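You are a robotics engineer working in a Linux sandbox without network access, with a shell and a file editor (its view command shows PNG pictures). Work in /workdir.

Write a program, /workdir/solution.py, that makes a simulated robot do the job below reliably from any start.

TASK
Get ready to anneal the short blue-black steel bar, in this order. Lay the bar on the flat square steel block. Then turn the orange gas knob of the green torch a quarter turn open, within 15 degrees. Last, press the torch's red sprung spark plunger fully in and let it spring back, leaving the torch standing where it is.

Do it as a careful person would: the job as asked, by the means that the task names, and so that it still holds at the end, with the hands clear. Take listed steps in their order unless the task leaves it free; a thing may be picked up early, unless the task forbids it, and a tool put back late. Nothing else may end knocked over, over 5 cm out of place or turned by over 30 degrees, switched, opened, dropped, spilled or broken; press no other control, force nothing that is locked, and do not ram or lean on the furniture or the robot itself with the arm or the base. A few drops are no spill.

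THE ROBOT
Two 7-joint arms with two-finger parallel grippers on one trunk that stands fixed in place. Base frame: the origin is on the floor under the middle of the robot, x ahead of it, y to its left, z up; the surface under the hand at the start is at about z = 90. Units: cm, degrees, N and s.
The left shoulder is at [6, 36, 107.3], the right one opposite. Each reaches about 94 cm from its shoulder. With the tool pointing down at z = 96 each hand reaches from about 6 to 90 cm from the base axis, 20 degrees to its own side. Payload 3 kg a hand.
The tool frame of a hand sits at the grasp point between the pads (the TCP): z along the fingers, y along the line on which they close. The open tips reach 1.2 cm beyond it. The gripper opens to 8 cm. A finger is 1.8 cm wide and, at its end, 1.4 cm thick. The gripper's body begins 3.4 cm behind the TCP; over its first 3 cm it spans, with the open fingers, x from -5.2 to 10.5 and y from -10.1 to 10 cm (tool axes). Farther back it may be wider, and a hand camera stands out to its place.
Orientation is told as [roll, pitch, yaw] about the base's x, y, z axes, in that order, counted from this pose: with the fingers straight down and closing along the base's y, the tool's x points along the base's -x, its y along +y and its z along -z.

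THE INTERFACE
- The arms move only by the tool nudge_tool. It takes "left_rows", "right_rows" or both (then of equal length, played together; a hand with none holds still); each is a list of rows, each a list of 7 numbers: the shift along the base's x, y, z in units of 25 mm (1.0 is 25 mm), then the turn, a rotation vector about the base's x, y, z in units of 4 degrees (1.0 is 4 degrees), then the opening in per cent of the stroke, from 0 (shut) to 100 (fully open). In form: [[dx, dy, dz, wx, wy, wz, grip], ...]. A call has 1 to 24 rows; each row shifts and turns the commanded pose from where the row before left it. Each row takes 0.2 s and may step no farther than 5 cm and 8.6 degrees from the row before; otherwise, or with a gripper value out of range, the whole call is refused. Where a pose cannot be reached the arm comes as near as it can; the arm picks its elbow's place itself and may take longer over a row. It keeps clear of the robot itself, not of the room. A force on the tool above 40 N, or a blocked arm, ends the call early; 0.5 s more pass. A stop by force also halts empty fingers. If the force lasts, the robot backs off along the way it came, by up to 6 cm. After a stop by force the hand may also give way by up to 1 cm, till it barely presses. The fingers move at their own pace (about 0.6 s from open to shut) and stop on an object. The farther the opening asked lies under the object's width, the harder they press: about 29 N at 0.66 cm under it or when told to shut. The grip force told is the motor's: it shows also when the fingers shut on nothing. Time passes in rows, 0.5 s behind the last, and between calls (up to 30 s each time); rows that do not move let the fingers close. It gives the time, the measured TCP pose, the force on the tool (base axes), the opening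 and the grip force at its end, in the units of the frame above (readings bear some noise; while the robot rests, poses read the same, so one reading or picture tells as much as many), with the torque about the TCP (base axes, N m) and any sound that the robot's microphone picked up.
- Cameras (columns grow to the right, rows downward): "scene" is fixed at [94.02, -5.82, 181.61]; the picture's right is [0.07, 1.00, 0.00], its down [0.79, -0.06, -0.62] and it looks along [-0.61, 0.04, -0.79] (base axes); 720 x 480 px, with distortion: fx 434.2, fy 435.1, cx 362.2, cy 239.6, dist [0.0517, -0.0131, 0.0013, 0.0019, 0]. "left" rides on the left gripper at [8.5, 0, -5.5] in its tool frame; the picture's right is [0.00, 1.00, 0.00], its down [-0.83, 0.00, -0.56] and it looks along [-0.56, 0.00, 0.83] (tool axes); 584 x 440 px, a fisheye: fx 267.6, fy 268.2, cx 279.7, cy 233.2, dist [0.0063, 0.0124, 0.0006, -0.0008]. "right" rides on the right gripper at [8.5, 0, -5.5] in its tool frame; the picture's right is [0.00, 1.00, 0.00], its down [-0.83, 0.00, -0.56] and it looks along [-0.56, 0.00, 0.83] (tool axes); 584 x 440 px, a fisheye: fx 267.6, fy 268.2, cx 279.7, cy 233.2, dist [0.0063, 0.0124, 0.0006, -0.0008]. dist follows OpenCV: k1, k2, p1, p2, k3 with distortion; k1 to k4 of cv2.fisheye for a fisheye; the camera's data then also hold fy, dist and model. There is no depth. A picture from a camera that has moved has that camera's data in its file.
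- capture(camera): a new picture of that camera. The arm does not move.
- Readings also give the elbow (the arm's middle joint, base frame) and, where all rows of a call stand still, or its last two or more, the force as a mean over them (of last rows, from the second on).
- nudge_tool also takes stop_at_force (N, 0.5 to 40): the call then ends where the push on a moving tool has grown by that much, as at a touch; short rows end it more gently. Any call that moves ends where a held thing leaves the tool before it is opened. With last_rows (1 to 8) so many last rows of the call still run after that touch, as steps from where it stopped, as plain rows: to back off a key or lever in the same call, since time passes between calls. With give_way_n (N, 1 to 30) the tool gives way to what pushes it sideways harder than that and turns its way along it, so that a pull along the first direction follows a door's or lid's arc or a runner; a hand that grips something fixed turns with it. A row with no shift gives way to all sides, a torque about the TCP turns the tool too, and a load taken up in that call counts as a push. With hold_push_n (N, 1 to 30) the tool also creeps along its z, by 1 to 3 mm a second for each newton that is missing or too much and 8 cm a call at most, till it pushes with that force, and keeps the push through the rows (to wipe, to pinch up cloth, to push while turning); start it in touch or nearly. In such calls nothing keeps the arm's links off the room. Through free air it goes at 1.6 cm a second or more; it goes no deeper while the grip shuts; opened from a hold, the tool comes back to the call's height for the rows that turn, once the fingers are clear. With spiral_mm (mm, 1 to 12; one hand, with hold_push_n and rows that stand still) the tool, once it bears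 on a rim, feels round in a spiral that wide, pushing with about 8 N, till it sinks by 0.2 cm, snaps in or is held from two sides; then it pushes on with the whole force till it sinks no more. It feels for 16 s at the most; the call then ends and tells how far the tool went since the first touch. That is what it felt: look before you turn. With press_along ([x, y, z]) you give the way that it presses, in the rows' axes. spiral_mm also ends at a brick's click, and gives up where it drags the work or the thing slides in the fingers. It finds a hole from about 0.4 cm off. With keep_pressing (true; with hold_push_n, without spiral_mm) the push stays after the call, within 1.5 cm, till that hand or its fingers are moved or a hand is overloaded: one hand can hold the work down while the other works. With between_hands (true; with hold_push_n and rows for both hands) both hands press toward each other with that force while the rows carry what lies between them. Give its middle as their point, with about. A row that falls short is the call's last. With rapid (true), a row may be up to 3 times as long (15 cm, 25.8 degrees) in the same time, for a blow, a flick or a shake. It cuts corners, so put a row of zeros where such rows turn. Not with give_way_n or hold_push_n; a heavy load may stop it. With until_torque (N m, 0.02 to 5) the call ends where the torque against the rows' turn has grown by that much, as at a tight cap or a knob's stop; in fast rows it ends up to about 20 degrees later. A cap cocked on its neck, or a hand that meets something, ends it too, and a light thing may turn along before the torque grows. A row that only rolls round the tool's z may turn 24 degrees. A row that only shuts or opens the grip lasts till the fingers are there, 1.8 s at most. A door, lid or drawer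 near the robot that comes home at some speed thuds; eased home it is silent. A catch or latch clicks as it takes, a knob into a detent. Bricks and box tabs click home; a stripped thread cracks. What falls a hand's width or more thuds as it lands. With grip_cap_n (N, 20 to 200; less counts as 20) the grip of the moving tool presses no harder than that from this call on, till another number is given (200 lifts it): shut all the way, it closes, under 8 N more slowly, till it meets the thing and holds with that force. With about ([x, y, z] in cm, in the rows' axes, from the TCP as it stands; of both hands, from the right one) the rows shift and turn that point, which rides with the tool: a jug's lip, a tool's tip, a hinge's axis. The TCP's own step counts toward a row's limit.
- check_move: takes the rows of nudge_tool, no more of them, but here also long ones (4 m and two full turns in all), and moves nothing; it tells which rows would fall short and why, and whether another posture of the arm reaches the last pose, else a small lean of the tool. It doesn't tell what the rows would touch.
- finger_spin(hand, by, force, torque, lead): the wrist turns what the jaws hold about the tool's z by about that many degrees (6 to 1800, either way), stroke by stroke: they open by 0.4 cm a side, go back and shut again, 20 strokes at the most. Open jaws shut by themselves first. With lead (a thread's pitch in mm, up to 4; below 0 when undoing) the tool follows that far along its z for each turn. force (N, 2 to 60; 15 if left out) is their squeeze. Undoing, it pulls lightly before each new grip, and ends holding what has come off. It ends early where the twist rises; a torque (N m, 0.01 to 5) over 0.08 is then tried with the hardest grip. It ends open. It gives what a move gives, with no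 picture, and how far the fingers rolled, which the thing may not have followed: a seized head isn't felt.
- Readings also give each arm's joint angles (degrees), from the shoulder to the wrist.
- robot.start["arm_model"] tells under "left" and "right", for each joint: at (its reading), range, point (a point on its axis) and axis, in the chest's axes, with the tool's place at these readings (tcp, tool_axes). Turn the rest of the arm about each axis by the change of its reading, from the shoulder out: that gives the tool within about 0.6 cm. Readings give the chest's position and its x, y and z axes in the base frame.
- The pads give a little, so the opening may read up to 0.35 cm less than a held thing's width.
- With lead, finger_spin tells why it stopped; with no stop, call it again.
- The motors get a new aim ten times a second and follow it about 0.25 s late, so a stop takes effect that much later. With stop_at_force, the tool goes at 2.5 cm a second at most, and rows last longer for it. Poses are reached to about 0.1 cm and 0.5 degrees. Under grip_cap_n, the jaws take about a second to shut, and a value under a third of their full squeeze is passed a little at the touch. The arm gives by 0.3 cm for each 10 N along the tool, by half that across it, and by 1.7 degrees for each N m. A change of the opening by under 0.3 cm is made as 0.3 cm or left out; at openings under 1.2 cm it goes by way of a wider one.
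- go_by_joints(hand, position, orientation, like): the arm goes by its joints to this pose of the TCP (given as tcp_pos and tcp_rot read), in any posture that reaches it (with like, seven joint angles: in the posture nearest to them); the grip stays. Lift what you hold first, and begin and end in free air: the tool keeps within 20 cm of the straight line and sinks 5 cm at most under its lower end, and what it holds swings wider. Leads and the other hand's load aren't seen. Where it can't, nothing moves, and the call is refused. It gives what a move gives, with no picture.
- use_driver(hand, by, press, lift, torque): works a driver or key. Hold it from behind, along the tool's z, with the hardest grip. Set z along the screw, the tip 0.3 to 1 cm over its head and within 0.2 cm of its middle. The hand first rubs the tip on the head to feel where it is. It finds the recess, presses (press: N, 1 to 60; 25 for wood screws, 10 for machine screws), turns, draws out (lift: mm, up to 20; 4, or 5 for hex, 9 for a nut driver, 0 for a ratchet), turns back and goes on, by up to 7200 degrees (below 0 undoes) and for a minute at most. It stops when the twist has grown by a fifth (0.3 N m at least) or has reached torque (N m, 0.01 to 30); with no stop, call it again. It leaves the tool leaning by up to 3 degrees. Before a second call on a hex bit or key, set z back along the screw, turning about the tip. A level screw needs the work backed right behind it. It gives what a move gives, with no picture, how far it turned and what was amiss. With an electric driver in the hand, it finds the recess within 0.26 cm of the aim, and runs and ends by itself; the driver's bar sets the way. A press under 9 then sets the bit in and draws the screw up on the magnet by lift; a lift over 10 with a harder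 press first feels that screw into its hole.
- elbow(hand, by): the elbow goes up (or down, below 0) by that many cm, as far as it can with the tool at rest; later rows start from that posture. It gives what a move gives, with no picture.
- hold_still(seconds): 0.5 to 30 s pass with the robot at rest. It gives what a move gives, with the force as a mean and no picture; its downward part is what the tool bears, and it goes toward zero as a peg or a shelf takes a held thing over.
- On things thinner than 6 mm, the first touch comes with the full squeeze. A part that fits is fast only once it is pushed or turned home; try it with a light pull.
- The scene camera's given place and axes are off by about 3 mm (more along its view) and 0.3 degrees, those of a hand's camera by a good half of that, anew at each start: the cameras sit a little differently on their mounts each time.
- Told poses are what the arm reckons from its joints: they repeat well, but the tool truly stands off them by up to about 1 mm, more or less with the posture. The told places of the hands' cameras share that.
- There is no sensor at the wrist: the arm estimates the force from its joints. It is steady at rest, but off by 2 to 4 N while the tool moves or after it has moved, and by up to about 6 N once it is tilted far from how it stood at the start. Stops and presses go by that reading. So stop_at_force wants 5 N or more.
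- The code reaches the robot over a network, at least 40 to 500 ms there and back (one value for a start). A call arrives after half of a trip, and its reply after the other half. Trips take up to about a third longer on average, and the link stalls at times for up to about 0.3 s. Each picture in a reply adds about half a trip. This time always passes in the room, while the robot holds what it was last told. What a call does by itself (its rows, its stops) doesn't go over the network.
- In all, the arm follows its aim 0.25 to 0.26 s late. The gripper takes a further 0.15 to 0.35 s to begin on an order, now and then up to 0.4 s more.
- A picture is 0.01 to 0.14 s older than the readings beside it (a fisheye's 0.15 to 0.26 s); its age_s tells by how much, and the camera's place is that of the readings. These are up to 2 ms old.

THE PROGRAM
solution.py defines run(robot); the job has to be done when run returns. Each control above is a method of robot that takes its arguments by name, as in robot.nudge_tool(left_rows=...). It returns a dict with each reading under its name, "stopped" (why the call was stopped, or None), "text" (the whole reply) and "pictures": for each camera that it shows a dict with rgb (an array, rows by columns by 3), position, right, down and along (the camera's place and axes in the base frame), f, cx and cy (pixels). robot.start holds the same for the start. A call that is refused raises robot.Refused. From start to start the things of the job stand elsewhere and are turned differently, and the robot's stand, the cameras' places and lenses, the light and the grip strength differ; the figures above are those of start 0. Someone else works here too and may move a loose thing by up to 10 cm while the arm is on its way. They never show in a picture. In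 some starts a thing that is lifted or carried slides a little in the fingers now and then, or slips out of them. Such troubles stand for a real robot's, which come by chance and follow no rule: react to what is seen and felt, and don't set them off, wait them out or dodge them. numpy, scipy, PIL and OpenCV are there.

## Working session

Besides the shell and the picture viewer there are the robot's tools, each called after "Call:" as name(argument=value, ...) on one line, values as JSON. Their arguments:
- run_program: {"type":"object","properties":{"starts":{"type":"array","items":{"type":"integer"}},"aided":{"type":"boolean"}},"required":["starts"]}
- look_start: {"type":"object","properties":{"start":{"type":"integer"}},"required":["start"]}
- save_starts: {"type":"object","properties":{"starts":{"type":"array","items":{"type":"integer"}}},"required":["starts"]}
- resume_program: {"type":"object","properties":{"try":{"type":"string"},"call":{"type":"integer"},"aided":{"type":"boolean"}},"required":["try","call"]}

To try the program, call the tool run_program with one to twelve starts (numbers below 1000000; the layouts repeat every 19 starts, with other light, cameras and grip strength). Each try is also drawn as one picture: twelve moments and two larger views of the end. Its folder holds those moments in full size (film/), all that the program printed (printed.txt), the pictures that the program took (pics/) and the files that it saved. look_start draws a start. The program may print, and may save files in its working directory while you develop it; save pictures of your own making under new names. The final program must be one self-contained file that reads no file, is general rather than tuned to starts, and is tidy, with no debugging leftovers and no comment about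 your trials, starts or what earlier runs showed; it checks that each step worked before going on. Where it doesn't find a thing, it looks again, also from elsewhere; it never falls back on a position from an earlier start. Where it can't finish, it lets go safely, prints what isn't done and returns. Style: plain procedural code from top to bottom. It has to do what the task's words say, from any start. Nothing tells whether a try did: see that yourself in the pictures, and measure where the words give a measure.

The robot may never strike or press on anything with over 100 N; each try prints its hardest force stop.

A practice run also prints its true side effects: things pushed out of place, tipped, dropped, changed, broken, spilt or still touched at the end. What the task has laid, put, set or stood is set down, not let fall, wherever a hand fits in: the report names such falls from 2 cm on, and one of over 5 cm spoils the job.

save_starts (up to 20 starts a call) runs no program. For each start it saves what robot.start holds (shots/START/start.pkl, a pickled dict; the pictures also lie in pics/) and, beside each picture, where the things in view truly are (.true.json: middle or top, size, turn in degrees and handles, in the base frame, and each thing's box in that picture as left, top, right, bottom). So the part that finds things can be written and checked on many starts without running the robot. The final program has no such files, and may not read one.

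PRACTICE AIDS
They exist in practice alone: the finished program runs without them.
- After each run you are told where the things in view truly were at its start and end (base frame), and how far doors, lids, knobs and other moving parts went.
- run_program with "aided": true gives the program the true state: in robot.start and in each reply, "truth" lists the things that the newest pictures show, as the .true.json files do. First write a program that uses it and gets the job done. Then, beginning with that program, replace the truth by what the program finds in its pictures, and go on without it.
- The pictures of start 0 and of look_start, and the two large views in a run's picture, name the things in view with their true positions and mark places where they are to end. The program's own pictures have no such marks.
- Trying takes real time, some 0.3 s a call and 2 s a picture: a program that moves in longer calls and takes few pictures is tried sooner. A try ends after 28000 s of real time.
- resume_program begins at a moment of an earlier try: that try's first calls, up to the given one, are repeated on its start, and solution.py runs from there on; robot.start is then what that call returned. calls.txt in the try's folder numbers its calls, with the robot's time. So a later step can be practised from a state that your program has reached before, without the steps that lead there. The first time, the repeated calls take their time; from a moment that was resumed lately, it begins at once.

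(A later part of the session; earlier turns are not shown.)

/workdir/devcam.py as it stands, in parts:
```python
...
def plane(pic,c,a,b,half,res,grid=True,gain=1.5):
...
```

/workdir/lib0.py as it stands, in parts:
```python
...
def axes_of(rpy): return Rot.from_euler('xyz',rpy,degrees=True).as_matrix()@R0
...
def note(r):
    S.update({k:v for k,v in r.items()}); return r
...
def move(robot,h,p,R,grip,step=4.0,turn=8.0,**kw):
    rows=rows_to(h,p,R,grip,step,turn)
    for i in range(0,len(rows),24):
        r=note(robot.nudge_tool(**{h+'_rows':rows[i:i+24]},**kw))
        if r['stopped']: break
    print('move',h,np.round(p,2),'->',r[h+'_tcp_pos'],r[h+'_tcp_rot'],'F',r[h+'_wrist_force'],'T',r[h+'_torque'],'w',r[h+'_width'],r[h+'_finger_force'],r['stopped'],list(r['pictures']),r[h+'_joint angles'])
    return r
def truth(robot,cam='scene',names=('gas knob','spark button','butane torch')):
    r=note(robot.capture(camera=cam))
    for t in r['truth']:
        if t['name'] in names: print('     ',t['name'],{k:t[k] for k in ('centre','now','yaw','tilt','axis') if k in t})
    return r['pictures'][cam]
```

```bash
cd /workdir; cat runs/003*/printed.txt | grep -v '^left_\|^chest' | cut -c1-220
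```

```text
move left [ 40  35 135] -> [39.99, 35.01, 135.01] [-0.2, 0.2, -0.2] F [-2.4, 1.1, 0.4] T [-0.23, -0.12, -0.17] w 8.0 0.1 None [] [5.4, -32.5, -2.4, 108.4, -1.1, 104.3, 2.9]
move right [ 40.5 -10.  111.6] -> [40.49, -9.96, 111.68] [-0.2, 0.0, -44.8] F [1.4, 1.1, 0.5] T [-0.09, 0.3, 0.04] w 4.81 0.1 None [] [4.9, -25.1, 28.6, 134.4, 12.6, 68.6, 71.2]
move right [ 40.5 -10.  106.2] -> [40.53, -9.98, 106.2] [0.0, 0.1, -45.0] F [0.1, 1.6, 0.1] T [-0.17, 0.23, -0.05] w 4.81 0.1 None [] [4.9, -22.4, 30.2, 140.3, 12.8, 59.9, 71.7]
move right [ 40.5 -10.  106.2] -> [40.5, -10.11, 106.21] [0.0, 0.0, -45.0] F [0.6, 0.8, 0.1] T [-0.09, 0.26, 0.1] w 2.79 0.0 None [] [4.9, -22.5, 30.1, 140.5, 12.9, 59.9, 71.6]
move right [ 40.5 -10.  106.2] -> [40.51, -10.02, 106.21] [0.1, -0.3, -45.0] F [-0.6, 0.7, -0.1] T [-0.07, 0.14, -0.07] w 2.01 16.8 None [] [4.9, -22.6, 30.3, 140.5, 12.7, 59.7, 71.9]
t: 8.0
right_tcp_pos: [40.51, -10.02, 106.21]
right_tcp_rot: [0.1, -0.3, -45.0]
right_wrist_force: [-0.6, 0.7, -0.1]
right_torque: [-0.07, 0.14, -0.07]
right_width: 2.01
right_finger_force: 16.8
right_joint angles: [4.9, -22.6, 30.3, 140.5, 12.7, 59.7, 71.9]
right_elbow: [0.1, -32.3, 139.2]
right joints allow a turn about the tool's z of: [80.0, -300.0]
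      gas knob {'centre': [40.5, -10.0, 105.6], 'now': 0.1, 'axis': [0.0, 0.0, 1.0]}
      spark button {'centre': [40.5, -7.2, 102.5], 'now': -0.0, 'axis': [0.0, -1.0, 0.0]}
      butane torch {'centre': [40.5, -11.7, 97.3], 'yaw': -90.0, 'tilt': 0}
move right [ 40.5 -10.  106.2] -> [40.49, -9.94, 106.21] [0.0, 0.2, -34.9] F [2.1, -0.2, 0.7] T [0.09, 0.19, -0.13] w 2.01 16.4 None [] [6.7, -22.0, 28.6, 140.3, 12.2, 59.9, 62.2]
      gas knob {'centre': [40.5, -9.9, 105.6], 'now': 4.8, 'axis': [0.0, 0.0, 1.0]}
      spark button {'centre': [40.2, -7.2, 102.5], 'now': -0.0, 'axis': [0.09, -1.0, 0.0]}
      butane torch {'centre': [40.6, -11.6, 97.3], 'yaw': -85.0, 'tilt': 0}
move right [ 40.5 -10.  106.2] -> [40.48, -9.98, 106.2] [0.1, 0.0, -15.2] F [1.5, 0.5, -1.0] T [0.1, 0.12, -0.06] w 2.01 16.1 None [] [10.0, -21.5, 25.6, 140.5, 10.7, 59.4, 43.7]
      gas knob {'centre': [40.5, -9.9, 105.6], 'now': 21.6, 'axis': [0.0, 0.0, 1.0]}
      spark button {'centre': [40.1, -7.2, 102.5], 'now': -0.0, 'axis': [0.14, -0.99, 0.0]}
      butane torch {'centre': [40.7, -11.6, 97.3], 'yaw': -82.0, 'tilt': 0}
move right [ 40.5 -10.  106.2] -> [40.5, -9.97, 106.2] [0.1, 0.1, 14.9] F [-0.1, -0.5, -0.3] T [0.29, 0.21, 0.0] w 2.01 16.3 None [] [14.7, -20.7, 21.1, 140.5, 8.7, 59.2, 15.1]
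      gas knob {'centre': [40.5, -9.9, 105.6], 'now': 42.8, 'axis': [0.0, 0.0, 1.0]}
      spark button {'centre': [39.7, -7.3, 102.5], 'now': -0.0, 'axis': [0.29, -0.96, 0.0]}
      butane torch {'centre': [41.0, -11.6, 97.3], 'yaw': -73.0, 'tilt': 0}
move right [ 40.5 -10.  106.2] -> [40.46, -9.99, 106.2] [0.0, -0.1, 43.0] F [0.1, 1.3, 0.2] T [-0.05, -0.13, -0.16] w 2.01 16.6 None [] [19.0, -20.3, 17.1, 140.8, 6.8, 58.8, -11.4]
      gas knob {'centre': [40.5, -9.9, 105.6], 'now': 65.8, 'axis': [0.0, 0.0, 1.0]}
      spark button {'centre': [39.5, -7.4, 102.5], 'now': -0.0, 'axis': [0.38, -0.93, 0.0]}
      butane torch {'centre': [41.2, -11.5, 97.3], 'yaw': -68.0, 'tilt': 0}
t: 15.8
right_tcp_pos: [40.46, -9.99, 106.2]
right_tcp_rot: [0.0, -0.1, 43.0]
right_wrist_force: [0.1, 1.3, 0.2]
right_torque: [-0.05, -0.13, -0.16]
right_width: 2.01
right_finger_force: 16.6
right_joint angles: [19.0, -20.3, 17.1, 140.8, 6.8, 58.8, -11.4]
right_elbow: [1.79, -34.9, 139.69]
right joints allow a turn about the tool's z of: [170.0, -210.0]
move right [ 40.5 -10.  106.2] -> [40.49, -9.96, 106.21] [0.0, -0.2, 43.0] F [-0.1, 1.5, -0.4] T [-0.04, -0.09, -0.16] w 4.83 0.1 None [] [19.0, -20.3, 17.1, 140.8, 6.9, 58.8, -11.5]
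move right [ 40.5 -10.  111.6] -> [40.5, -10.02, 111.56] [0.0, 0.1, 43.0] F [-1.5, 1.5, 0.5] T [-0.06, 0.05, -0.13] w 4.83 0.0 None [] [19.0, -22.9, 16.1, 134.9, 6.7, 67.5, -11.7]
move right [ 40.5 -10.  111.6] -> [40.57, -10.02, 111.64] [-0.3, -0.1, -0.4] F [0.4, 0.9, -0.1] T [-0.08, 0.11, -0.08] w 8.0 0.0 None [] [12.0, -23.8, 22.4, 134.6, 9.2, 67.9, 29.6]
      gas knob {'centre': [40.5, -10.0, 105.6], 'now': 65.8, 'axis': [0.0, 0.0, 1.0]}
      spark button {'centre': [39.5, -7.5, 102.5], 'now': -0.0, 'axis': [0.38, -0.93, 0.0]}
      butane torch {'centre': [41.2, -11.6, 97.2], 'yaw': -68.0, 'tilt': 0}
move right [ 40.5  -4.  111.6] -> [40.43, -3.95, 111.64] [0.0, 0.0, 0.4] F [-1.3, 1.0, -1.6] T [0.06, 0.0, -0.05] w 4.5 0.0 None [] [13.3, -17.2, 27.2, 128.4, 8.4, 67.2, 35.7]
move right [ 40.5  -4.  103.3] -> [40.56, -4.1, 103.18] [0.2, 0.1, 0.0] F [-1.3, -1.0, 1.8] T [0.12, -0.18, -0.14] w 0.0 17.6 None [] [13.1, -12.0, 28.8, 136.6, 7.4, 54.1, 37.1]
move right [ 40.5  -5.1 103.3] -> [40.44, -5.09, 103.34] [0.2, 0.1, -0.1] F [-0.3, 0.4, -0.5] T [0.08, -0.01, -0.15] w 0.0 17.3 None [] [13.1, -13.6, 28.0, 137.8, 8.1, 54.4, 35.7]
      gas knob {'centre': [40.5, -10.0, 105.6], 'now': 65.8, 'axis': [0.0, 0.0, 1.0]}
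      spark button {'centre': [39.5, -7.5, 102.5], 'now': -0.0, 'axis': [0.38, -0.93, 0.0]}
      butane torch {'centre': [41.2, -11.6, 97.2], 'yaw': -68.0, 'tilt': 0}
move right [ 40.5  -5.4 103.3] -> [40.52, -5.46, 103.3] [-0.3, 0.1, 0.0] F [-1.6, 0.3, 0.0] T [-0.02, 0.05, 0.07] w 0.0 17.3 None [] [12.9, -13.7, 27.9, 137.9, 7.6, 54.7, 35.6]
      gas knob {'centre': [40.5, -10.0, 105.6], 'now': 65.8, 'axis': [0.0, 0.0, 1.0]}
      spark button {'centre': [39.5, -7.5, 102.5], 'now': -0.0, 'axis': [0.38, -0.93, 0.0]}
      butane torch {'centre': [41.2, -11.6, 97.2], 'yaw': -68.0, 'tilt': 0}
move right [ 40.5  -5.7 103.3] -> [40.53, -5.63, 103.35] [0.2, -0.4, 0.0] F [-0.3, 2.2, 0.5] T [-0.09, 0.25, 0.07] w 0.0 17.6 None [] [13.0, -14.3, 27.7, 138.6, 8.1, 53.9, 35.2]
      gas knob {'centre': [40.5, -10.2, 105.6], 'now': 65.8, 'axis': [0.0, 0.0, 1.0]}
      spark button {'centre': [39.5, -7.6, 102.5], 'now': -0.0, 'axis': [0.38, -0.92, 0.0]}
      butane torch {'centre': [41.2, -11.7, 97.3], 'yaw': -67.0, 'tilt': 0}
move right [ 40.5  -6.  103.3] -> [40.48, -6.07, 103.29] [0.2, 0.1, 0.0] F [2.0, 2.6, 0.4] T [-0.28, 0.41, -0.08] w 0.0 17.8 None [] [12.9, -14.6, 27.2, 139.0, 8.5, 54.3, 34.4]
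      gas knob {'centre': [40.5, -10.6, 105.6], 'now': 65.8, 'axis': [0.0, -0.01, 1.0]}
      spark button {'centre': [39.4, -8.1, 102.5], 'now': -0.0, 'axis': [0.41, -0.91, -0.01]}
      butane torch {'centre': [41.2, -12.1, 97.3], 'yaw': -66.0, 'tilt': 0}
move right [ 40.5  -6.3 103.3] -> [40.44, -6.28, 103.28] [-0.2, 0.1, 0.0] F [-0.7, 1.1, 0.1] T [-0.01, 0.15, 0.1] w 0.0 17.0 None [] [12.8, -14.7, 27.2, 139.0, 8.1, 54.7, 34.6]
      gas knob {'centre': [40.5, -10.8, 105.6], 'now': 65.8, 'axis': [0.0, 0.0, 1.0]}
      spark button {'centre': [39.3, -8.3, 102.5], 'now': -0.0, 'axis': [0.42, -0.91, 0.0]}
      butane torch {'centre': [41.2, -12.3, 97.3], 'yaw': -65.0, 'tilt': 0}
t: 30.6
right_tcp_pos: [40.44, -6.28, 103.28]
right_tcp_rot: [-0.2, 0.1, 0.0]
right_wrist_force: [-0.7, 1.1, 0.1]
right_torque: [-0.01, 0.15, 0.1]
right_width: 0.0
right_finger_force: 17.0
right_joint angles: [12.8, -14.7, 27.2, 139.0, 8.1, 54.7, 34.6]
right_elbow: [4.3, -32.48, 139.69]
right joints allow a turn about the tool's z of: [120.0, -250.0]
move right [ 40.5  -4.  103.3] -> [40.65, -3.97, 103.28] [-0.3, 0.1, 0.0] F [0.0, 1.7, 0.3] T [-0.12, -0.04, 0.19] w 0.0 18.0 None [] [13.1, -11.6, 29.0, 135.9, 6.7, 54.7, 37.7]
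move right [ 40.5  -4.  113.6] -> [40.49, -4.04, 113.65] [0.3, -0.2, 0.0] F [1.1, 2.0, -2.1] T [0.03, 0.16, -0.24] w 0.0 17.6 None [] [13.5, -18.0, 26.4, 126.2, 8.5, 69.9, 35.8]
      gas knob {'centre': [40.5, -10.8, 105.6], 'now': 65.8, 'axis': [0.0, 0.0, 1.0]}
      spark button {'centre': [39.3, -8.3, 102.5], 'now': -0.0, 'axis': [0.42, -0.91, 0.0]}
      butane torch {'centre': [41.2, -12.3, 97.2], 'yaw': -65.0, 'tilt': 0}
```

```bash
cd /workdir; cat lib0.py > solution.py; cat >> solution.py <<'E'
def run(robot):
    note(robot.start)
    K=np.array([40.5,-10,105.6])
    out=[]
    h='left'
    r=move(robot,'right',[30,-48,135],axes_of([0,0,0]),100)
    r=robot.check_move(left_rows=[[10,-20,-16,0,0,0,100],[4,0,0,0,0,0,100]]); print({k:v for k,v in r.items() if k!='truth'})
    r=robot.check_move(left_rows=[[0,-10,-10,0,0,0,100],[0,0,0,0,0,40,100]]); print({k:v for k,v in r.items() if k!='truth'})
    r=robot.check_move(left_rows=[[0,-10,-10,0,0,0,100],[0,0,0,0,0,-50,100]]); print({k:v for k,v in r.items() if k!='truth'})
    move(robot,h,K+[0,0,6],axes_of([0,0,-90]),60)
    move(robot,h,K+[0,0,0.6],axes_of([0,0,-90]),45,step=1)
    r=move(robot,h,K+[0,0,0.6],axes_of([0,0,-90]),0,step=1)
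    r=move(robot,h,K+[0,0,0.35],axes_of([0,0,-90]),0,step=1)
    truth(robot)
    for a in (20,40,28,8):
        r=note(robot.nudge_tool(left_rows=[[0,0,0,0,0,1,0]]*(a//4))); print(r['text'])
        truth(robot)
    print(list(r))
    move(robot,h,K+[0,0,0.6],axes_of([0,0,6]),0)
    move(robot,h,K+[0,0,0.6],axes_of([0,0,6]),60)
    move(robot,h,K+[0,0,6],axes_of([0,0,0]),100)
    out.append(truth(robot,h))
    t=np.radians(35); a=np.array([np.cos(t),0,-np.sin(t)]); n=np.array([-np.sin(t),0,-np.cos(t)])
    R=axes_of([0,-55,0]); P=np.array([40.5,-9.5,103.1])+1.8*n-0.1*a
    move(robot,h,K+[-9,0,5],axes_of([0,-30,0]),100)
    move(robot,h,P-7*a+0.4*n,R,100)
    out.append(truth(robot,h))
    move(robot,h,P+0.4*n,R,100,step=1)
    move(robot,h,P,R,100,step=1)
    out.append(truth(robot,h))
    for w in (6.2,5.7,5.35,5.0,4.65,4.3,3.9,0,4.3,4.65,5.0,5.35,5.7,8):
        r=note(robot.nudge_tool(left_rows=[[0,0,0,0,0,0,w/8*100]]*2)); print(w,r['left_width'],r['left_finger_force'],r['left_wrist_force'],[l for l in r['text'].split('\n') if not l.startswith(('left','right','chest'))])
        out.append(truth(robot,h))
    move(robot,h,P+0.4*n,R,100,step=1)
    move(robot,h,P-7*a+0.4*n,R,100,step=1)
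    out.append(truth(robot,h))
    pickle.dump(out,open('views.pkl','wb'))
E
```

```text
(no output)
```

Call:
run_program(starts=[0], aided=true)

```text
start 0: the program ran to its end; ended at 51 s after 58 calls; force stops 0; side effects: none; picture: runs/004_start0/film.png
truly, at the start (base frame, cm): blued steel bar middle [26.8, 8.4, 90.7], turned -180.0 degrees; steel bench block top [63.6, -3.2, 92.0], turned -38.0 degrees; gas knob middle [40.5, -10.0, 105.6], turned to 0.0 degrees (shut 0.0, open 90.0); spark button middle [40.5, -7.3, 102.5], slid to -0.0 (shut 0.0, open 0.5); butane torch middle [40.5, -11.7, 97.2], turned -90.0 degrees; binding wire spool middle [56.0, -22.5, 92.5], turned -90.0 degrees
truly, at the end (base frame, cm): blued steel bar middle [26.8, 8.4, 90.7], turned -180.0 degrees; steel bench block top [63.6, -3.2, 92.0], turned -38.0 degrees; gas knob middle [40.6, -10.0, 105.6], turned to 90.0 degrees (shut 0.0, open 90.0); spark button middle [40.4, -7.3, 102.5], slid to -0.0 (shut 0.0, open 0.5); butane torch middle [40.7, -11.7, 97.2], turned -87.0 degrees; binding wire spool middle [56.0, -22.5, 92.5], turned -90.0 degrees; silver ring middle [54.3, -31.3, 90.6], turned -90.0 degrees; steel bench block middle [63.6, -3.2, 91.0], turned -32.0 degrees; silver ring middle [53.5, -33.7, 90.6], turned -90.0 degrees; silver ring middle [56.7, -31.3, 90.6], turned -90.0 degrees; parts dish middle [55.5, -33.0, 90.9], turned -90.0 degrees; silver ring middle [55.5, -35.1, 90.6], turned -90.0 degrees; hand file middle [63.0, -32.5, 91.1], turned -86.0 degrees; silver ring middle [57.5, -33.7, 90.6], turned -90.0 degrees; pendant blank middle [56.5, -44.0, 90.1], turned -90.0 degrees; medium doming die middle [56.0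, 27.0, 92.6], turned -90.0 degrees
truly, parts that move: gas knob turns from 0 (shut) to 90 (open) degrees: 0 at the start, 0 to 90 on the way, 90 at the end; spark button slides from 0 (shut) to 5 (open) mm: -0 at the start, -0 to 5 on the way, -0 at the end; chain-nose pliers handle turns from 0 (shut) to 28 (open) degrees: 0 at the start, 0 to 0 on the way, 0 at the end
, -1.0, 0.0]}
      butane torch {'centre': [40.7, -11.4, 97.3], 'yaw': -85.0, 'tilt': 0}
4.3 5.0 28.1 [-2.0, 2.5, -0.4] ['t: 39.4']
      gas knob {'centre': [40.5, -9.7, 105.6], 'now': 90.0, 'axis': [0.0, 0.0, 1.0]}
      spark button {'centre': [40.3, -7.5, 102.5], 'now': 0.5, 'axis': [0.09, -1.0, 0.0]}
      butane torch {'centre': [40.7, -11.4, 97.3], 'yaw': -85.0, 'tilt': 0}
4.65 5.02 15.5 [-1.9, 2.6, -0.4] ['t: 40.6']
      gas knob {'centre': [40.5, -9.7, 105.6], 'now': 90.0, 'axis': [0.0, 0.0, 1.0]}
      spark button {'centre': [40.3, -7.5, 102.5], 'now': 0.5, 'axis': [0.09, -1.0, 0.0]}
      butane torch {'centre': [40.7, -11.4, 97.3], 'yaw': -85.0, 'tilt': 0}
5.0 5.05 5.0 [-1.8, 2.1, -0.3] ['t: 42.4', 'heard: click']
      gas knob {'centre': [40.6, -9.8, 105.6], 'now': 90.0, 'axis': [0.0, 0.0, 1.0]}
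      spark button {'centre': [40.4, -7.5, 102.5], 'now': 0.45, 'axis': [0.07, -1.0, 0.0]}
      butane torch {'centre': [40.7, -11.5, 97.3], 'yaw': -86.0, 'tilt': 0}
5.35 5.4 1.5 [-1.8, 3.2, 0.0] ['t: 44.0']
      gas knob {'centre': [40.6, -10.0, 105.6], 'now': 90.0, 'axis': [0.0, 0.0, 1.0]}
      spark button {'centre': [40.4, -7.3, 102.5], 'now': 0.09, 'axis': [0.06, -1.0, 0.0]}
      butane torch {'centre': [40.7, -11.7, 97.2], 'yaw': -87.0, 'tilt': 0}
5.7 5.7 0.1 [-1.9, 2.5, -0.2] ['t: 45.8']
      gas knob {'centre': [40.6, -10.0, 105.6], 'now': 90.0, 'axis': [0.0, 0.0, 1.0]}
      spark button {'centre': [40.4, -7.3, 102.5], 'now': -0.0, 'axis': [0.05, -1.0, 0.0]}
      butane torch {'centre': [40.7, -11.7, 97.2], 'yaw': -87.0, 'tilt': 0}
8 8.0 0.1 [-1.9, 2.5, -0.1] ['t: 47.4']
      gas knob {'centre': [40.6, -10.0, 105.6], 'now': 90.0, 'axis': [0.0, 0.0, 1.0]}
      spark button {'centre': [40.4, -7.3, 102.5], 'now': -0.0, 'axis': [0.05, -1.0, 0.0]}
      butane torch {'centre': [40.7, -11.7, 97.2], 'yaw': -87.0, 'tilt': 0}
move left [ 39.16  -9.5  101.36] -> [39.16, -9.47, 101.34] [-0.5, -55.1, 0.4] F [-2.1, 2.8, 0.4] T [-0.32, -0.26, -0.15] w 8.0 0.1 None [] [-36.7, -14.4, 97.0, 133.9, -68.2, 36.3, 118.9]
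move left [ 33.42  -9.5  105.37] -> [33.38, -9.5, 105.33] [0.3, -55.1, -0.4] F [-2.5, 2.6, -0.6] T [-0.33, -0.39, -0.34] w 8.0 0.0 None [] [-4.4, -18.9, 71.3, 137.6, -56.1, 40.3, 111.0]
      gas knob {'centre': [40.6, -10.0, 105.6], 'now': 90.0, 'axis': [0.0, 0.0, 1.0]}
      spark button {'centre': [40.4, -7.3, 102.5], 'now': -0.0, 'axis': [0.05, -1.0, 0.0]}
      butane torch {'centre': [40.7, -11.7, 97.2], 'yaw': -87.0, 'tilt': 0}
```

```bash
cd /workdir; cat runs/004*/printed.txt | grep -v '^right_\|^chest\|left_elbow\|left_joint' | cut -c1-900 | head -120
```

```text
move right [ 30 -48 135] -> [29.98, -48.01, 135.03] [0.3, 0.0, 0.1] F [1.0, 1.3, -0.4] T [0.04, 0.25, 0.13] w 8.0 0.1 None [] [3.4, -46.2, -14.3, 114.9, -10.6, 110.2, -10.4]
{'stopped': None, 'text': 'left hand would fall short: row 1, 2 (row 1: the arm is stretched; short by 18.5 cm and 0.0 degrees; no clear posture reaches the last pose from here)', 'left hand would fall short': 'row 1, 2 (row 1: the arm is stretched; short by 18.5 cm and 0.0 degrees; no clear posture reaches the last pose from here)', 'pictures': {}}
{'stopped': None, 'text': 'left hand would fall short: row 2 (row 2: joint 7 at its end (1 is at the shoulder); short by 0.0 cm and 42.0 degrees; another posture of the arm reaches the last pose)', 'left hand would fall short': 'row 2 (row 2: joint 7 at its end (1 is at the shoulder); short by 0.0 cm and 42.0 degrees; another posture of the arm reaches the last pose)', 'pictures': {}}
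{'stopped': None, 'text': 'every row is in reach', 'every row is in reach': '', 'pictures': {}}
move left [ 40.5 -10.  111.6] -> [40.46, -10.08, 111.6] [-0.1, 0.4, -90.1] F [-1.8, 2.5, 3.9] T [-0.22, -0.18, -0.08] w 4.81 0.3 None [] [29.3, 3.7, 24.5, 107.6, -1.8, 69.5, -35.6]
move left [ 40.5 -10.  106.2] -> [40.55, -10.02, 106.2] [0.3, -0.2, -90.0] F [-1.5, 1.8, 0.9] T [-0.25, -0.1, -0.03] w 3.59 0.2 None [] [29.3, 5.5, 24.5, 113.7, -2.8, 61.0, -34.9]
move left [ 40.5 -10.  106.2] -> [40.55, -10.02, 106.18] [-0.2, -0.2, -90.0] F [-1.6, 2.2, 1.0] T [-0.26, -0.01, -0.07] w 2.05 29.0 None [] [29.3, 5.7, 24.5, 113.4, -2.4, 61.4, -35.2]
move left [ 40.5  -10.   105.95] -> [40.49, -10.04, 106.12] [0.1, -0.2, -90.0] F [-1.8, 2.4, 3.8] T [-0.29, -0.11, 0.01] w 2.05 29.1 None [] [29.3, 5.6, 24.5, 113.6, -2.6, 61.1, -35.0]
      gas knob {'centre': [40.6, -10.0, 105.6], 'now': -0.0, 'axis': [0.0, 0.0, 1.0]}
      spark button {'centre': [40.6, -7.3, 102.5], 'now': -0.0, 'axis': [0.0, -1.0, 0.0]}
      butane torch {'centre': [40.5, -11.7, 97.3], 'yaw': -90.0, 'tilt': 0}
t: 10.9
left_tcp_pos: [40.54, -10.01, 106.11]
left_tcp_rot: [0.3, 0.0, -69.7]
left_wrist_force: [-1.6, 0.3, 5.0]
left_torque: [0.14, -0.14, 0.04]
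left_width: 2.05
left_finger_force: 28.5
left joints allow a turn about the tool's z of: [190.0, -130.0]
      gas knob {'centre': [40.6, -10.0, 105.6], 'now': 18.9, 'axis': [0.0, 0.0, 1.0]}
      spark button {'centre': [40.5, -7.3, 102.5], 'now': -0.0, 'axis': [0.02, -1.0, 0.0]}
      butane torch {'centre': [40.6, -11.7, 97.3], 'yaw': -89.0, 'tilt': 0}
t: 13.7
left_tcp_pos: [40.53, -10.02, 106.12]
left_tcp_rot: [0.3, -0.2, -29.9]
left_wrist_force: [-0.1, 0.9, 5.2]
left_torque: [-0.02, 0.0, -0.24]
left_width: 2.05
left_finger_force: 29.5
left joints allow a turn about the tool's z of: [230.0, -90.0]
      gas knob {'centre': [40.6, -10.0, 105.6], 'now': 58.0, 'axis': [0.0, 0.0, 1.0]}
      spark button {'centre': [40.5, -7.3, 102.5], 'now': -0.0, 'axis': [0.04, -1.0, 0.0]}
      butane torch {'centre': [40.6, -11.7, 97.3], 'yaw': -88.0, 'tilt': 0}
t: 15.9
left_tcp_pos: [40.51, -10.04, 106.11]
left_tcp_rot: [0.3, -0.2, -1.6]
left_wrist_force: [-0.8, 3.1, 4.3]
left_torque: [-0.16, -0.17, -0.23]
left_width: 2.05
left_finger_force: 28.7
left joints allow a turn about the tool's z of: [260.0, -60.0]
      gas knob {'centre': [40.5, -10.1, 105.6], 'now': 86.3, 'axis': [0.0, 0.0, 1.0]}
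      spark button {'centre': [40.4, -7.3, 102.5], 'now': -0.0, 'axis': [0.04, -1.0, 0.0]}
      butane torch {'centre': [40.6, -11.8, 97.3], 'yaw': -88.0, 'tilt': 0}
t: 17.0
left_tcp_pos: [40.54, -10.02, 106.11]
left_tcp_rot: [0.3, 0.0, 6.1]
left_wrist_force: [-3.7, 3.3, 3.9]
left_torque: [-0.3, -0.3, -0.19]
left_width: 2.05
left_finger_force: 29.4
left joints allow a turn about the tool's z of: [270.0, -50.0]
      gas knob {'centre': [40.6, -10.1, 105.6], 'now': 90.0, 'axis': [0.0, 0.0, 1.0]}
      spark button {'centre': [40.3, -7.4, 102.5], 'now': -0.0, 'axis': [0.1, -0.99, 0.0]}
      butane torch {'centre': [40.7, -11.7, 97.3], 'yaw': -84.0, 'tilt': 0}
move left [ 40.5 -10.  106.2] -> [40.48, -9.97, 106.16] [0.0, 0.1, 6.1] F [-1.8, 3.4, 2.5] T [0.0, -0.22, -0.14] w 2.05 29.0 None [] [33.1, 5.5, 20.5, 113.5, -2.1, 61.4, 60.7]
move left [ 40.5 -10.  106.2] -> [40.46, -9.98, 106.01] [-0.3, -0.3, 6.1] F [-2.3, 2.3, 0.6] T [-0.08, -0.11, -0.09] w 4.75 0.1 None [] [33.2, 5.3, 20.6, 114.1, -2.2, 60.7, 60.8]
move left [ 40.5 -10.  111.6] -> [40.51, -10.02, 111.66] [0.1, 0.3, 0.0] F [0.3, 0.9, 1.0] T [-0.01, 0.16, -0.03] w 7.94 0.1 None [] [32.7, 3.4, 20.9, 107.8, -1.1, 69.4, 53.9]
      gas knob {'centre': [40.5, -10.1, 105.6], 'now': 90.0, 'axis': [0.0, 0.0, 1.0]}
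      spark button {'centre': [40.3, -7.3, 102.5], 'now': -0.0, 'axis': [0.1, -0.99, 0.0]}
      butane torch {'centre': [40.7, -11.7, 97.2], 'yaw': -84.0, 'tilt': 0}
move left [ 31.5 -10.  110.6] -> [31.47, -10.06, 110.57] [0.0, -30.1, -0.4] F [-2.0, 1.5, 1.4] T [-0.16, -0.24, -0.09] w 7.94 0.2 None [] [36.3, -12.1, 30.3, 130.2, -27.8, 51.0, 82.3]
move left [ 33.42  -9.5  105.37] -> [33.43, -9.38, 105.37] [-0.1, -55.2, 0.5] F [-3.6, 2.9, 1.1] T [-0.2, -0.24, -0.34] w 7.94 0.0 None [] [29.8, -6.7, 40.3, 136.1, -68.1, 51.6, 117.8]
      gas knob {'centre': [40.5, -10.1, 105.6], 'now': 90.0, 'axis': [0.0, 0.0, 1.0]}
      spark button {'centre': [40.3, -7.3, 102.5], 'now': -0.0, 'axis': [0.1, -0.99, 0.0]}
      butane torch {'centre': [40.7, -11.7, 97.2], 'yaw': -84.0, 'tilt': 0}
move left [ 39.16  -9.5  101.36] -> [39.22, -9.63, 101.34] [-0.1, -55.0, 0.1] F [-1.4, 1.9, 0.3] T [-0.3, -0.31, -0.26] w 7.94 0.0 None [] [-38.3, -13.8, 98.7, 133.4, -68.4, 37.0, 118.7]
move left [ 39.39  -9.5  101.68] -> [39.4, -9.5, 101.71] [-0.2, -54.9, 0.1] F [-1.1, 2.4, -0.1] T [-0.42, -0.32, -0.38] w 7.94 0.1 None [] [-37.2, -12.9, 97.5, 133.4, -68.9, 37.4, 118.3]
      gas knob {'centre': [40.5, -10.1, 105.6], 'now': 90.0, 'axis': [0.0, 0.0, 1.0]}
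      spark button {'centre': [40.3, -7.3, 102.5], 'now': -0.0, 'axis': [0.1, -0.99, 0.0]}
      butane torch {'centre': [40.7, -11.7, 97.2], 'yaw': -84.0, 'tilt': 0}
6.2 6.16 0.0 [-2.1, 2.5, -0.6] ['t: 28.7']
      gas knob {'centre': [40.5, -10.1, 105.6], 'now': 90.0, 'axis': [0.0, 0.0, 1.0]}
      spark button {'centre': [40.3, -7.3, 102.5], 'now': -0.0, 'axis': [0.1, -0.99, 0.0]}
      butane torch {'centre': [40.7, -11.7, 97.2], 'yaw': -84.0, 'tilt': 0}
5.7 5.76 0.0 [-2.1, 2.6, -0.6] ['t: 30.3']
      gas knob {'centre': [40.5, -10.1, 105.6], 'now': 90.0, 'axis': [0.0, 0.0, 1.0]}
      spark button {'centre': [40.3, -7.3, 102.5], 'now': -0.0, 'axis': [0.1, -0.99, 0.0]}
      butane torch {'centre': [40.7, -11.7, 97.2], 'yaw': -84.0, 'tilt': 0}
5.35 5.43 2.7 [-2.0, 2.2, -0.3] ['t: 31.9']
      gas knob {'centre': [40.5, -10.0, 105.6], 'now': 90.0, 'axis': [0.0, 0.0, 1.0]}
      spark button {'centre': [40.3, -7.4, 102.5], 'now': 0.14, 'axis': [0.1, -1.0, 0.0]}
      butane torch {'centre': [40.7, -11.7, 97.3], 'yaw': -84.0, 'tilt': 0}
5.0 5.0 27.7 [-2.0, 2.4, -0.5] ['t: 33.5', 'heard: click', 'stopped in row 2 (left hand): the held thing left the tool; the commanded pose is now the measured one']
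      gas knob {'centre': [40.5, -9.7, 105.6], 'now': 90.0, 'axis': [0.0, 0.0, 1.0]}
      spark button {'centre': [40.3, -7.5, 102.5], 'now': 0.5, 'axis': [0.1, -1.0, 0.0]}
      butane torch {'centre': [40.7, -11.4, 97.3], 'yaw': -85.0, 'tilt': 0}
4.65 5.02 15.3 [-1.9, 2.5, -0.3] ['t: 34.6']
      gas knob {'centre': [40.5, -9.7, 105.6], 'now': 90.0, 'axis': [0.0, 0.0, 1.0]}
      spark button {'centre': [40.3, -7.5, 102.5], 'now': 0.5, 'axis': [0.1, -1.0, 0.0]}
      butane torch {'centre': [40.7, -11.4, 97.3], 'yaw': -85.0, 'tilt': 0}
4.3 5.0 27.9 [-1.9, 2.3, -0.3] ['t: 36.0']
      gas knob {'centre': [40.5, -9.7, 105.6], 'now': 90.0, 'axis': [0.0, 0.0, 1.0]}
      spark button {'centre': [40.3, -7.5, 102.5], 'now': 0.5, 'axis': [0.1, -1.0, 0.0]}
      butane torch {'centre': [40.7, -11.4, 97.3], 'yaw': -85.0, 'tilt': 0}
3.9 5.0 28.1 [-1.8, 2.3, -0.3] ['t: 37.1']
      gas knob {'centre': [40.5, -9.7, 105.6], 'now': 90.0, 'axis': [0.0, 0.0, 1.0]}
      spark button {'centre': [40.3, -7.5, 102.5], 'now': 0.5, 'axis': [0.09, -1.0, 0.0]}
      butane torch {'centre': [40.7, -11.4, 97.3], 'yaw': -85.0, 'tilt': 0}
0 5.0 28.7 [-1.8, 2.4, -0.4] ['t: 38.3']
      gas knob {'centre': [40.5, -9.7, 105.6], 'now': 90.0, 'axis': [0.0, 0.0, 1.0]}
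      spark button {'centre': [40.3, -7.5, 102.5], 'now': 0.5, 'axis': [0.09, -1.0, 0.0]}
      butane torch {'centre': [40.7, -11.4, 97.3], 'yaw': -85.0, 'tilt': 0}
4.3 5.0 28.1 [-2.0, 2.5, -0.4] ['t: 39.4']
      gas knob {'centre': [40.5, -9.7, 105.6], 'now': 90.0, 'axis': [0.0, 0.0, 1.0]}
      spark button {'centre': [40.3, -7.5, 102.5], 'now': 0.5, 'axis': [0.09, -1.0, 0.0]}
      butane torch {'centre': [40.7, -11.4, 97.3], 'yaw': -85.0, 'tilt': 0}
4.65 5.02 15.5 [-1.9, 2.6, -0.4] ['t: 40.6']
      gas knob {'centre': [40.5, -9.7, 105.6], 'now': 90.0, 'axis': [0.0, 0.0, 1.0]}
      spark button {'centre': [40.3, -7.5, 102.5], 'now': 0.5, 'axis': [0.09, -1.0, 0.0]}
      butane torch {'centre': [40.7, -11.4, 97.3], 'yaw': -85.0, 'tilt': 0}
5.0 5.05 5.0 [-1.8, 2.1, -0.3] ['t: 42.4', 'heard: click']
      gas knob {'centre': [40.6, -9.8, 105.6], 'now': 90.0, 'axis': [0.0, 0.0, 1.0]}
      spark button {'centre': [40.4, -7.5, 102.5], 'now': 0.45, 'axis': [0.07, -1.0, 0.0]}
      butane torch {'centre': [40.7, -11.5, 97.3], 'yaw': -86.0, 'tilt': 0}
5.35 5.4 1.5 [-1.8, 3.2, 0.0] ['t: 44.0']
      gas knob {'centre': [40.6, -10.0, 105.6], 'now': 90.0, 'axis': [0.0, 0.0, 1.0]}
      spark button {'centre': [40.4, -7.3, 102.5], 'now': 0.09, 'axis': [0.06, -1.0, 0.0]}
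      butane torch {'centre': [40.7, -11.7, 97.2], 'yaw': -87.0, 'tilt': 0}
5.7 5.7 0.1 [-1.9, 2.5, -0.2] ['t: 45.8']
```

```bash
cd /workdir; cat > dev_ik.py <<'E'
import pickle,numpy as np
from scipy.spatial.transform import Rotation as Rot
st=pickle.load(open('shots/0/start.pkl','rb'))
R0=np.diag([-1.,1,-1])
def ax(yaw,pitch): return Rot.from_euler('yz',[pitch,yaw],degrees=True).as_matrix()@R0
def fk(m,q):
    R=np.eye(3);t=np.array([0,0,107.3]);P=[];A=[]
    for p,a,d in zip(np.array(m['point']),np.array(m['axis']),np.radians(q-np.array(m['at']))):
        P.append(R@p+t);A.append(R@a)
        r=Rot.from_rotvec(a*d).as_matrix(); t=t+R@(p-r@p); R=R@r
    return R@m['tcp']+t,R@np.array(m['tool_axes']).T,np.array(P),np.array(A)
def ik(m,p,R,q):
    q=np.array(q,float)
    for i in range(30):
        t,r,P,A=fk(m,q)
        e=np.r_[(p-t)/30,Rot.from_matrix(R@r.T).as_rotvec()]
        if np.abs(e).max()<1e-3:break
        J=np.vstack([np.cross(A,t-P).T/30,A.T])
        q+=np.degrees(J.T@np.linalg.solve(J@J.T+0.003*np.eye(6),e))
    return q,np.abs(e).max(),P
if __name__=='__main__':
  for K in [(40.5,-10),(40.5,-5),(45.5,-15),(50.5,-5),(50.5,-10),(32,-5),(45,-25),(58,-15)]:
    for h,yaw in (('left',-180),('right',0),('right',180)):
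      for pit in (55,):
        m=st['arm_model'][h];q=m['at'];p0=np.array(st[h+'_tcp_pos'])
        pt=pit if yaw else -pit
        for s in np.linspace(0,1,15): q,e,P=ik(m,p0+s*(np.array([*K,112])-p0),ax(yaw*s,0),q)
        for s in np.linspace(0,1,15): q,e,P=ik(m,np.array([*K,112])+s*np.array([-1.1,0.4,-10.3]),ax(yaw,pt*s),q)
        print(K,h,yaw,pt,q.round(),round(e,3),'elbow',P[3].round(),'wrist',P[5].round())
E
python3 dev_ik.py
python3 -c "
from devcam import *
import pickle
rows=[]
for s in (0,5,13,14):
    st=pickle.load(open(f'shots/{s}/start.pkl','rb'))
    r=[]
    for c in ('left','right'):
        im=plane(st['pictures'][c],[55,5,91.7],[0,-1,0],[-1,0,0],40,0.2,False,1)
        f=cv2.GaussianBlur(im.astype(np.float32),(0,0),1)+4
        red=np.log(f[...,2]/(0.5*(f[...,0]+f[...,1])))
        r+=[im,cv2.applyColorMap(np.clip((red+0.3)/1.5*255,0,255).astype(np.uint8),cv2.COLORMAP_JET)]
    rows.append(np.hstack(r))
cv2.imwrite('v/a.png',np.vstack(rows))
"
```

```text
(40.5, -10) left -180 55 [ 42.   3.  22. 132. -79.  49. -58.] 0.0 elbow [ 11.  28. 139.] wrist [ 25.  -2. 117.]
(40.5, -10) right 0 -55 [-15. -49.  67. 170. -11.  -3.  69.] 0.0 elbow [-13. -23. 130.] wrist [ 21. -18. 111.]
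(40.5, -10) right 180 55 [  9. -29.  33. 161. -85.  20. -58.] 0.0 elbow [ -4. -33. 138.] wrist [ 25. -17. 117.]
(40.5, -5) left -180 55 [ 33.  -5.  27. 141. -80.  44. -57.] 0.0 elbow [  8.  30. 139.] wrist [ 25.   3. 117.]
(40.5, -5) right 0 -55 [-18. -47.  70. 162. -23.   3.  82.] 0.0 elbow [-12. -22. 131.] wrist [ 22. -13. 113.]
(40.5, -5) right 180 55 [ 21. -20.  29. 154. -83.  31. -57.] 0.0 elbow [  1. -34. 139.] wrist [ 25. -12. 117.]
(45.5, -15) left -180 55 [ 48.  13.  14. 119. -79.  50. -62.] 0.0 elbow [ 14.  24. 136.] wrist [ 30.  -7. 117.]
(45.5, -15) right 0 -55 [-30. -45.  67. 170. -16. -15.  63.] 0.0 elbow [ -7. -19. 132.] wrist [ 25. -22. 110.]
(45.5, -15) right 180 55 [   1.  -25.   28.  157. -105.   15.  -49.] 0.0 elbow [ -1. -32. 139.] wrist [ 31. -21. 118.]
(50.5, -5) left -180 55 [ 36.   5.  13. 130. -88.  39. -60.] 0.0 elbow [ 13.  28. 138.] wrist [ 35.   3. 117.]
(50.5, -5) right 0 -55 [ -5.  -7.  44. 141. -95.  27. 124.] 0.0 elbow [  8. -31. 139.] wrist [ 35. -12. 118.]
(50.5, -5) right 180 55 [ 27.  -5.  12. 142. -96.  31. -57.] 0.0 elbow [ 10. -32. 140.] wrist [ 35. -12. 118.]
(50.5, -10) left -180 55 [ 43.  10.  11. 123. -84.  43. -62.] 0.0 elbow [ 15.  26. 137.] wrist [ 35.  -2. 117.]
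(50.5, -10) right 0 -55 [-53. -53.  74. 146. -79. -20. 126.] 0.001 elbow [ -2. -12. 128.] wrist [ 35. -17. 118.]
(50.5, -10) right 180 55 [  18.  -10.   15.  146. -102.   25.  -54.] 0.0 elbow [  7. -33. 140.] wrist [ 35. -17. 118.]
(32, -5) left -180 55 [ 32. -13.  39. 147. -69.  47. -57.] 0.0 elbow [  3.  32. 140.] wrist [ 17.   3. 118.]
(32, -5) right 0 -55 [  4. -57.  71. 169.   3.  15.  71.] 0.0 elbow [-19. -30. 127.] wrist [ 12. -13. 111.]
(32, -5) right 180 55 [ 26. -34.  38. 163. -63.  31. -64.] 0.0 elbow [ -7. -37. 137.] wrist [ 16. -13. 117.]
(45, -25) left -180 55 [ 56.  26.  12. 100. -75.  57. -67.] 0.0 elbow [ 16.  17. 132.] wrist [ 29. -16. 116.]
(45, -25) right 0 -55 [-27. -36.  52. 180.  -2. -27.  35.] 0.0 elbow [ -4. -24. 136.] wrist [ 23. -30. 108.]
(45, -25) right 180 55 [ -48.  -52.   58.  175.  -48.  -35. -103.] 0.0 elbow [ -4. -15. 130.] wrist [ 26. -33. 112.]
(58, -15) left -180 55 [ 46.  23.   5. 105. -80.  41. -70.] 0.0 elbow [ 19.  21. 133.] wrist [ 42.  -6. 116.]
(58, -15) right 0 -55 [  -6.   -3.   27.  137. -114.   18.  129.] 0.0 elbow [ 12. -33. 139.] wrist [ 43. -21. 118.]
(58, -15) right 180 55 [  19.   -3.    2.  138. -114.   19.  -52.] 0.0 elbow [ 12. -33. 139.] wrist [ 43. -22. 118.]
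```

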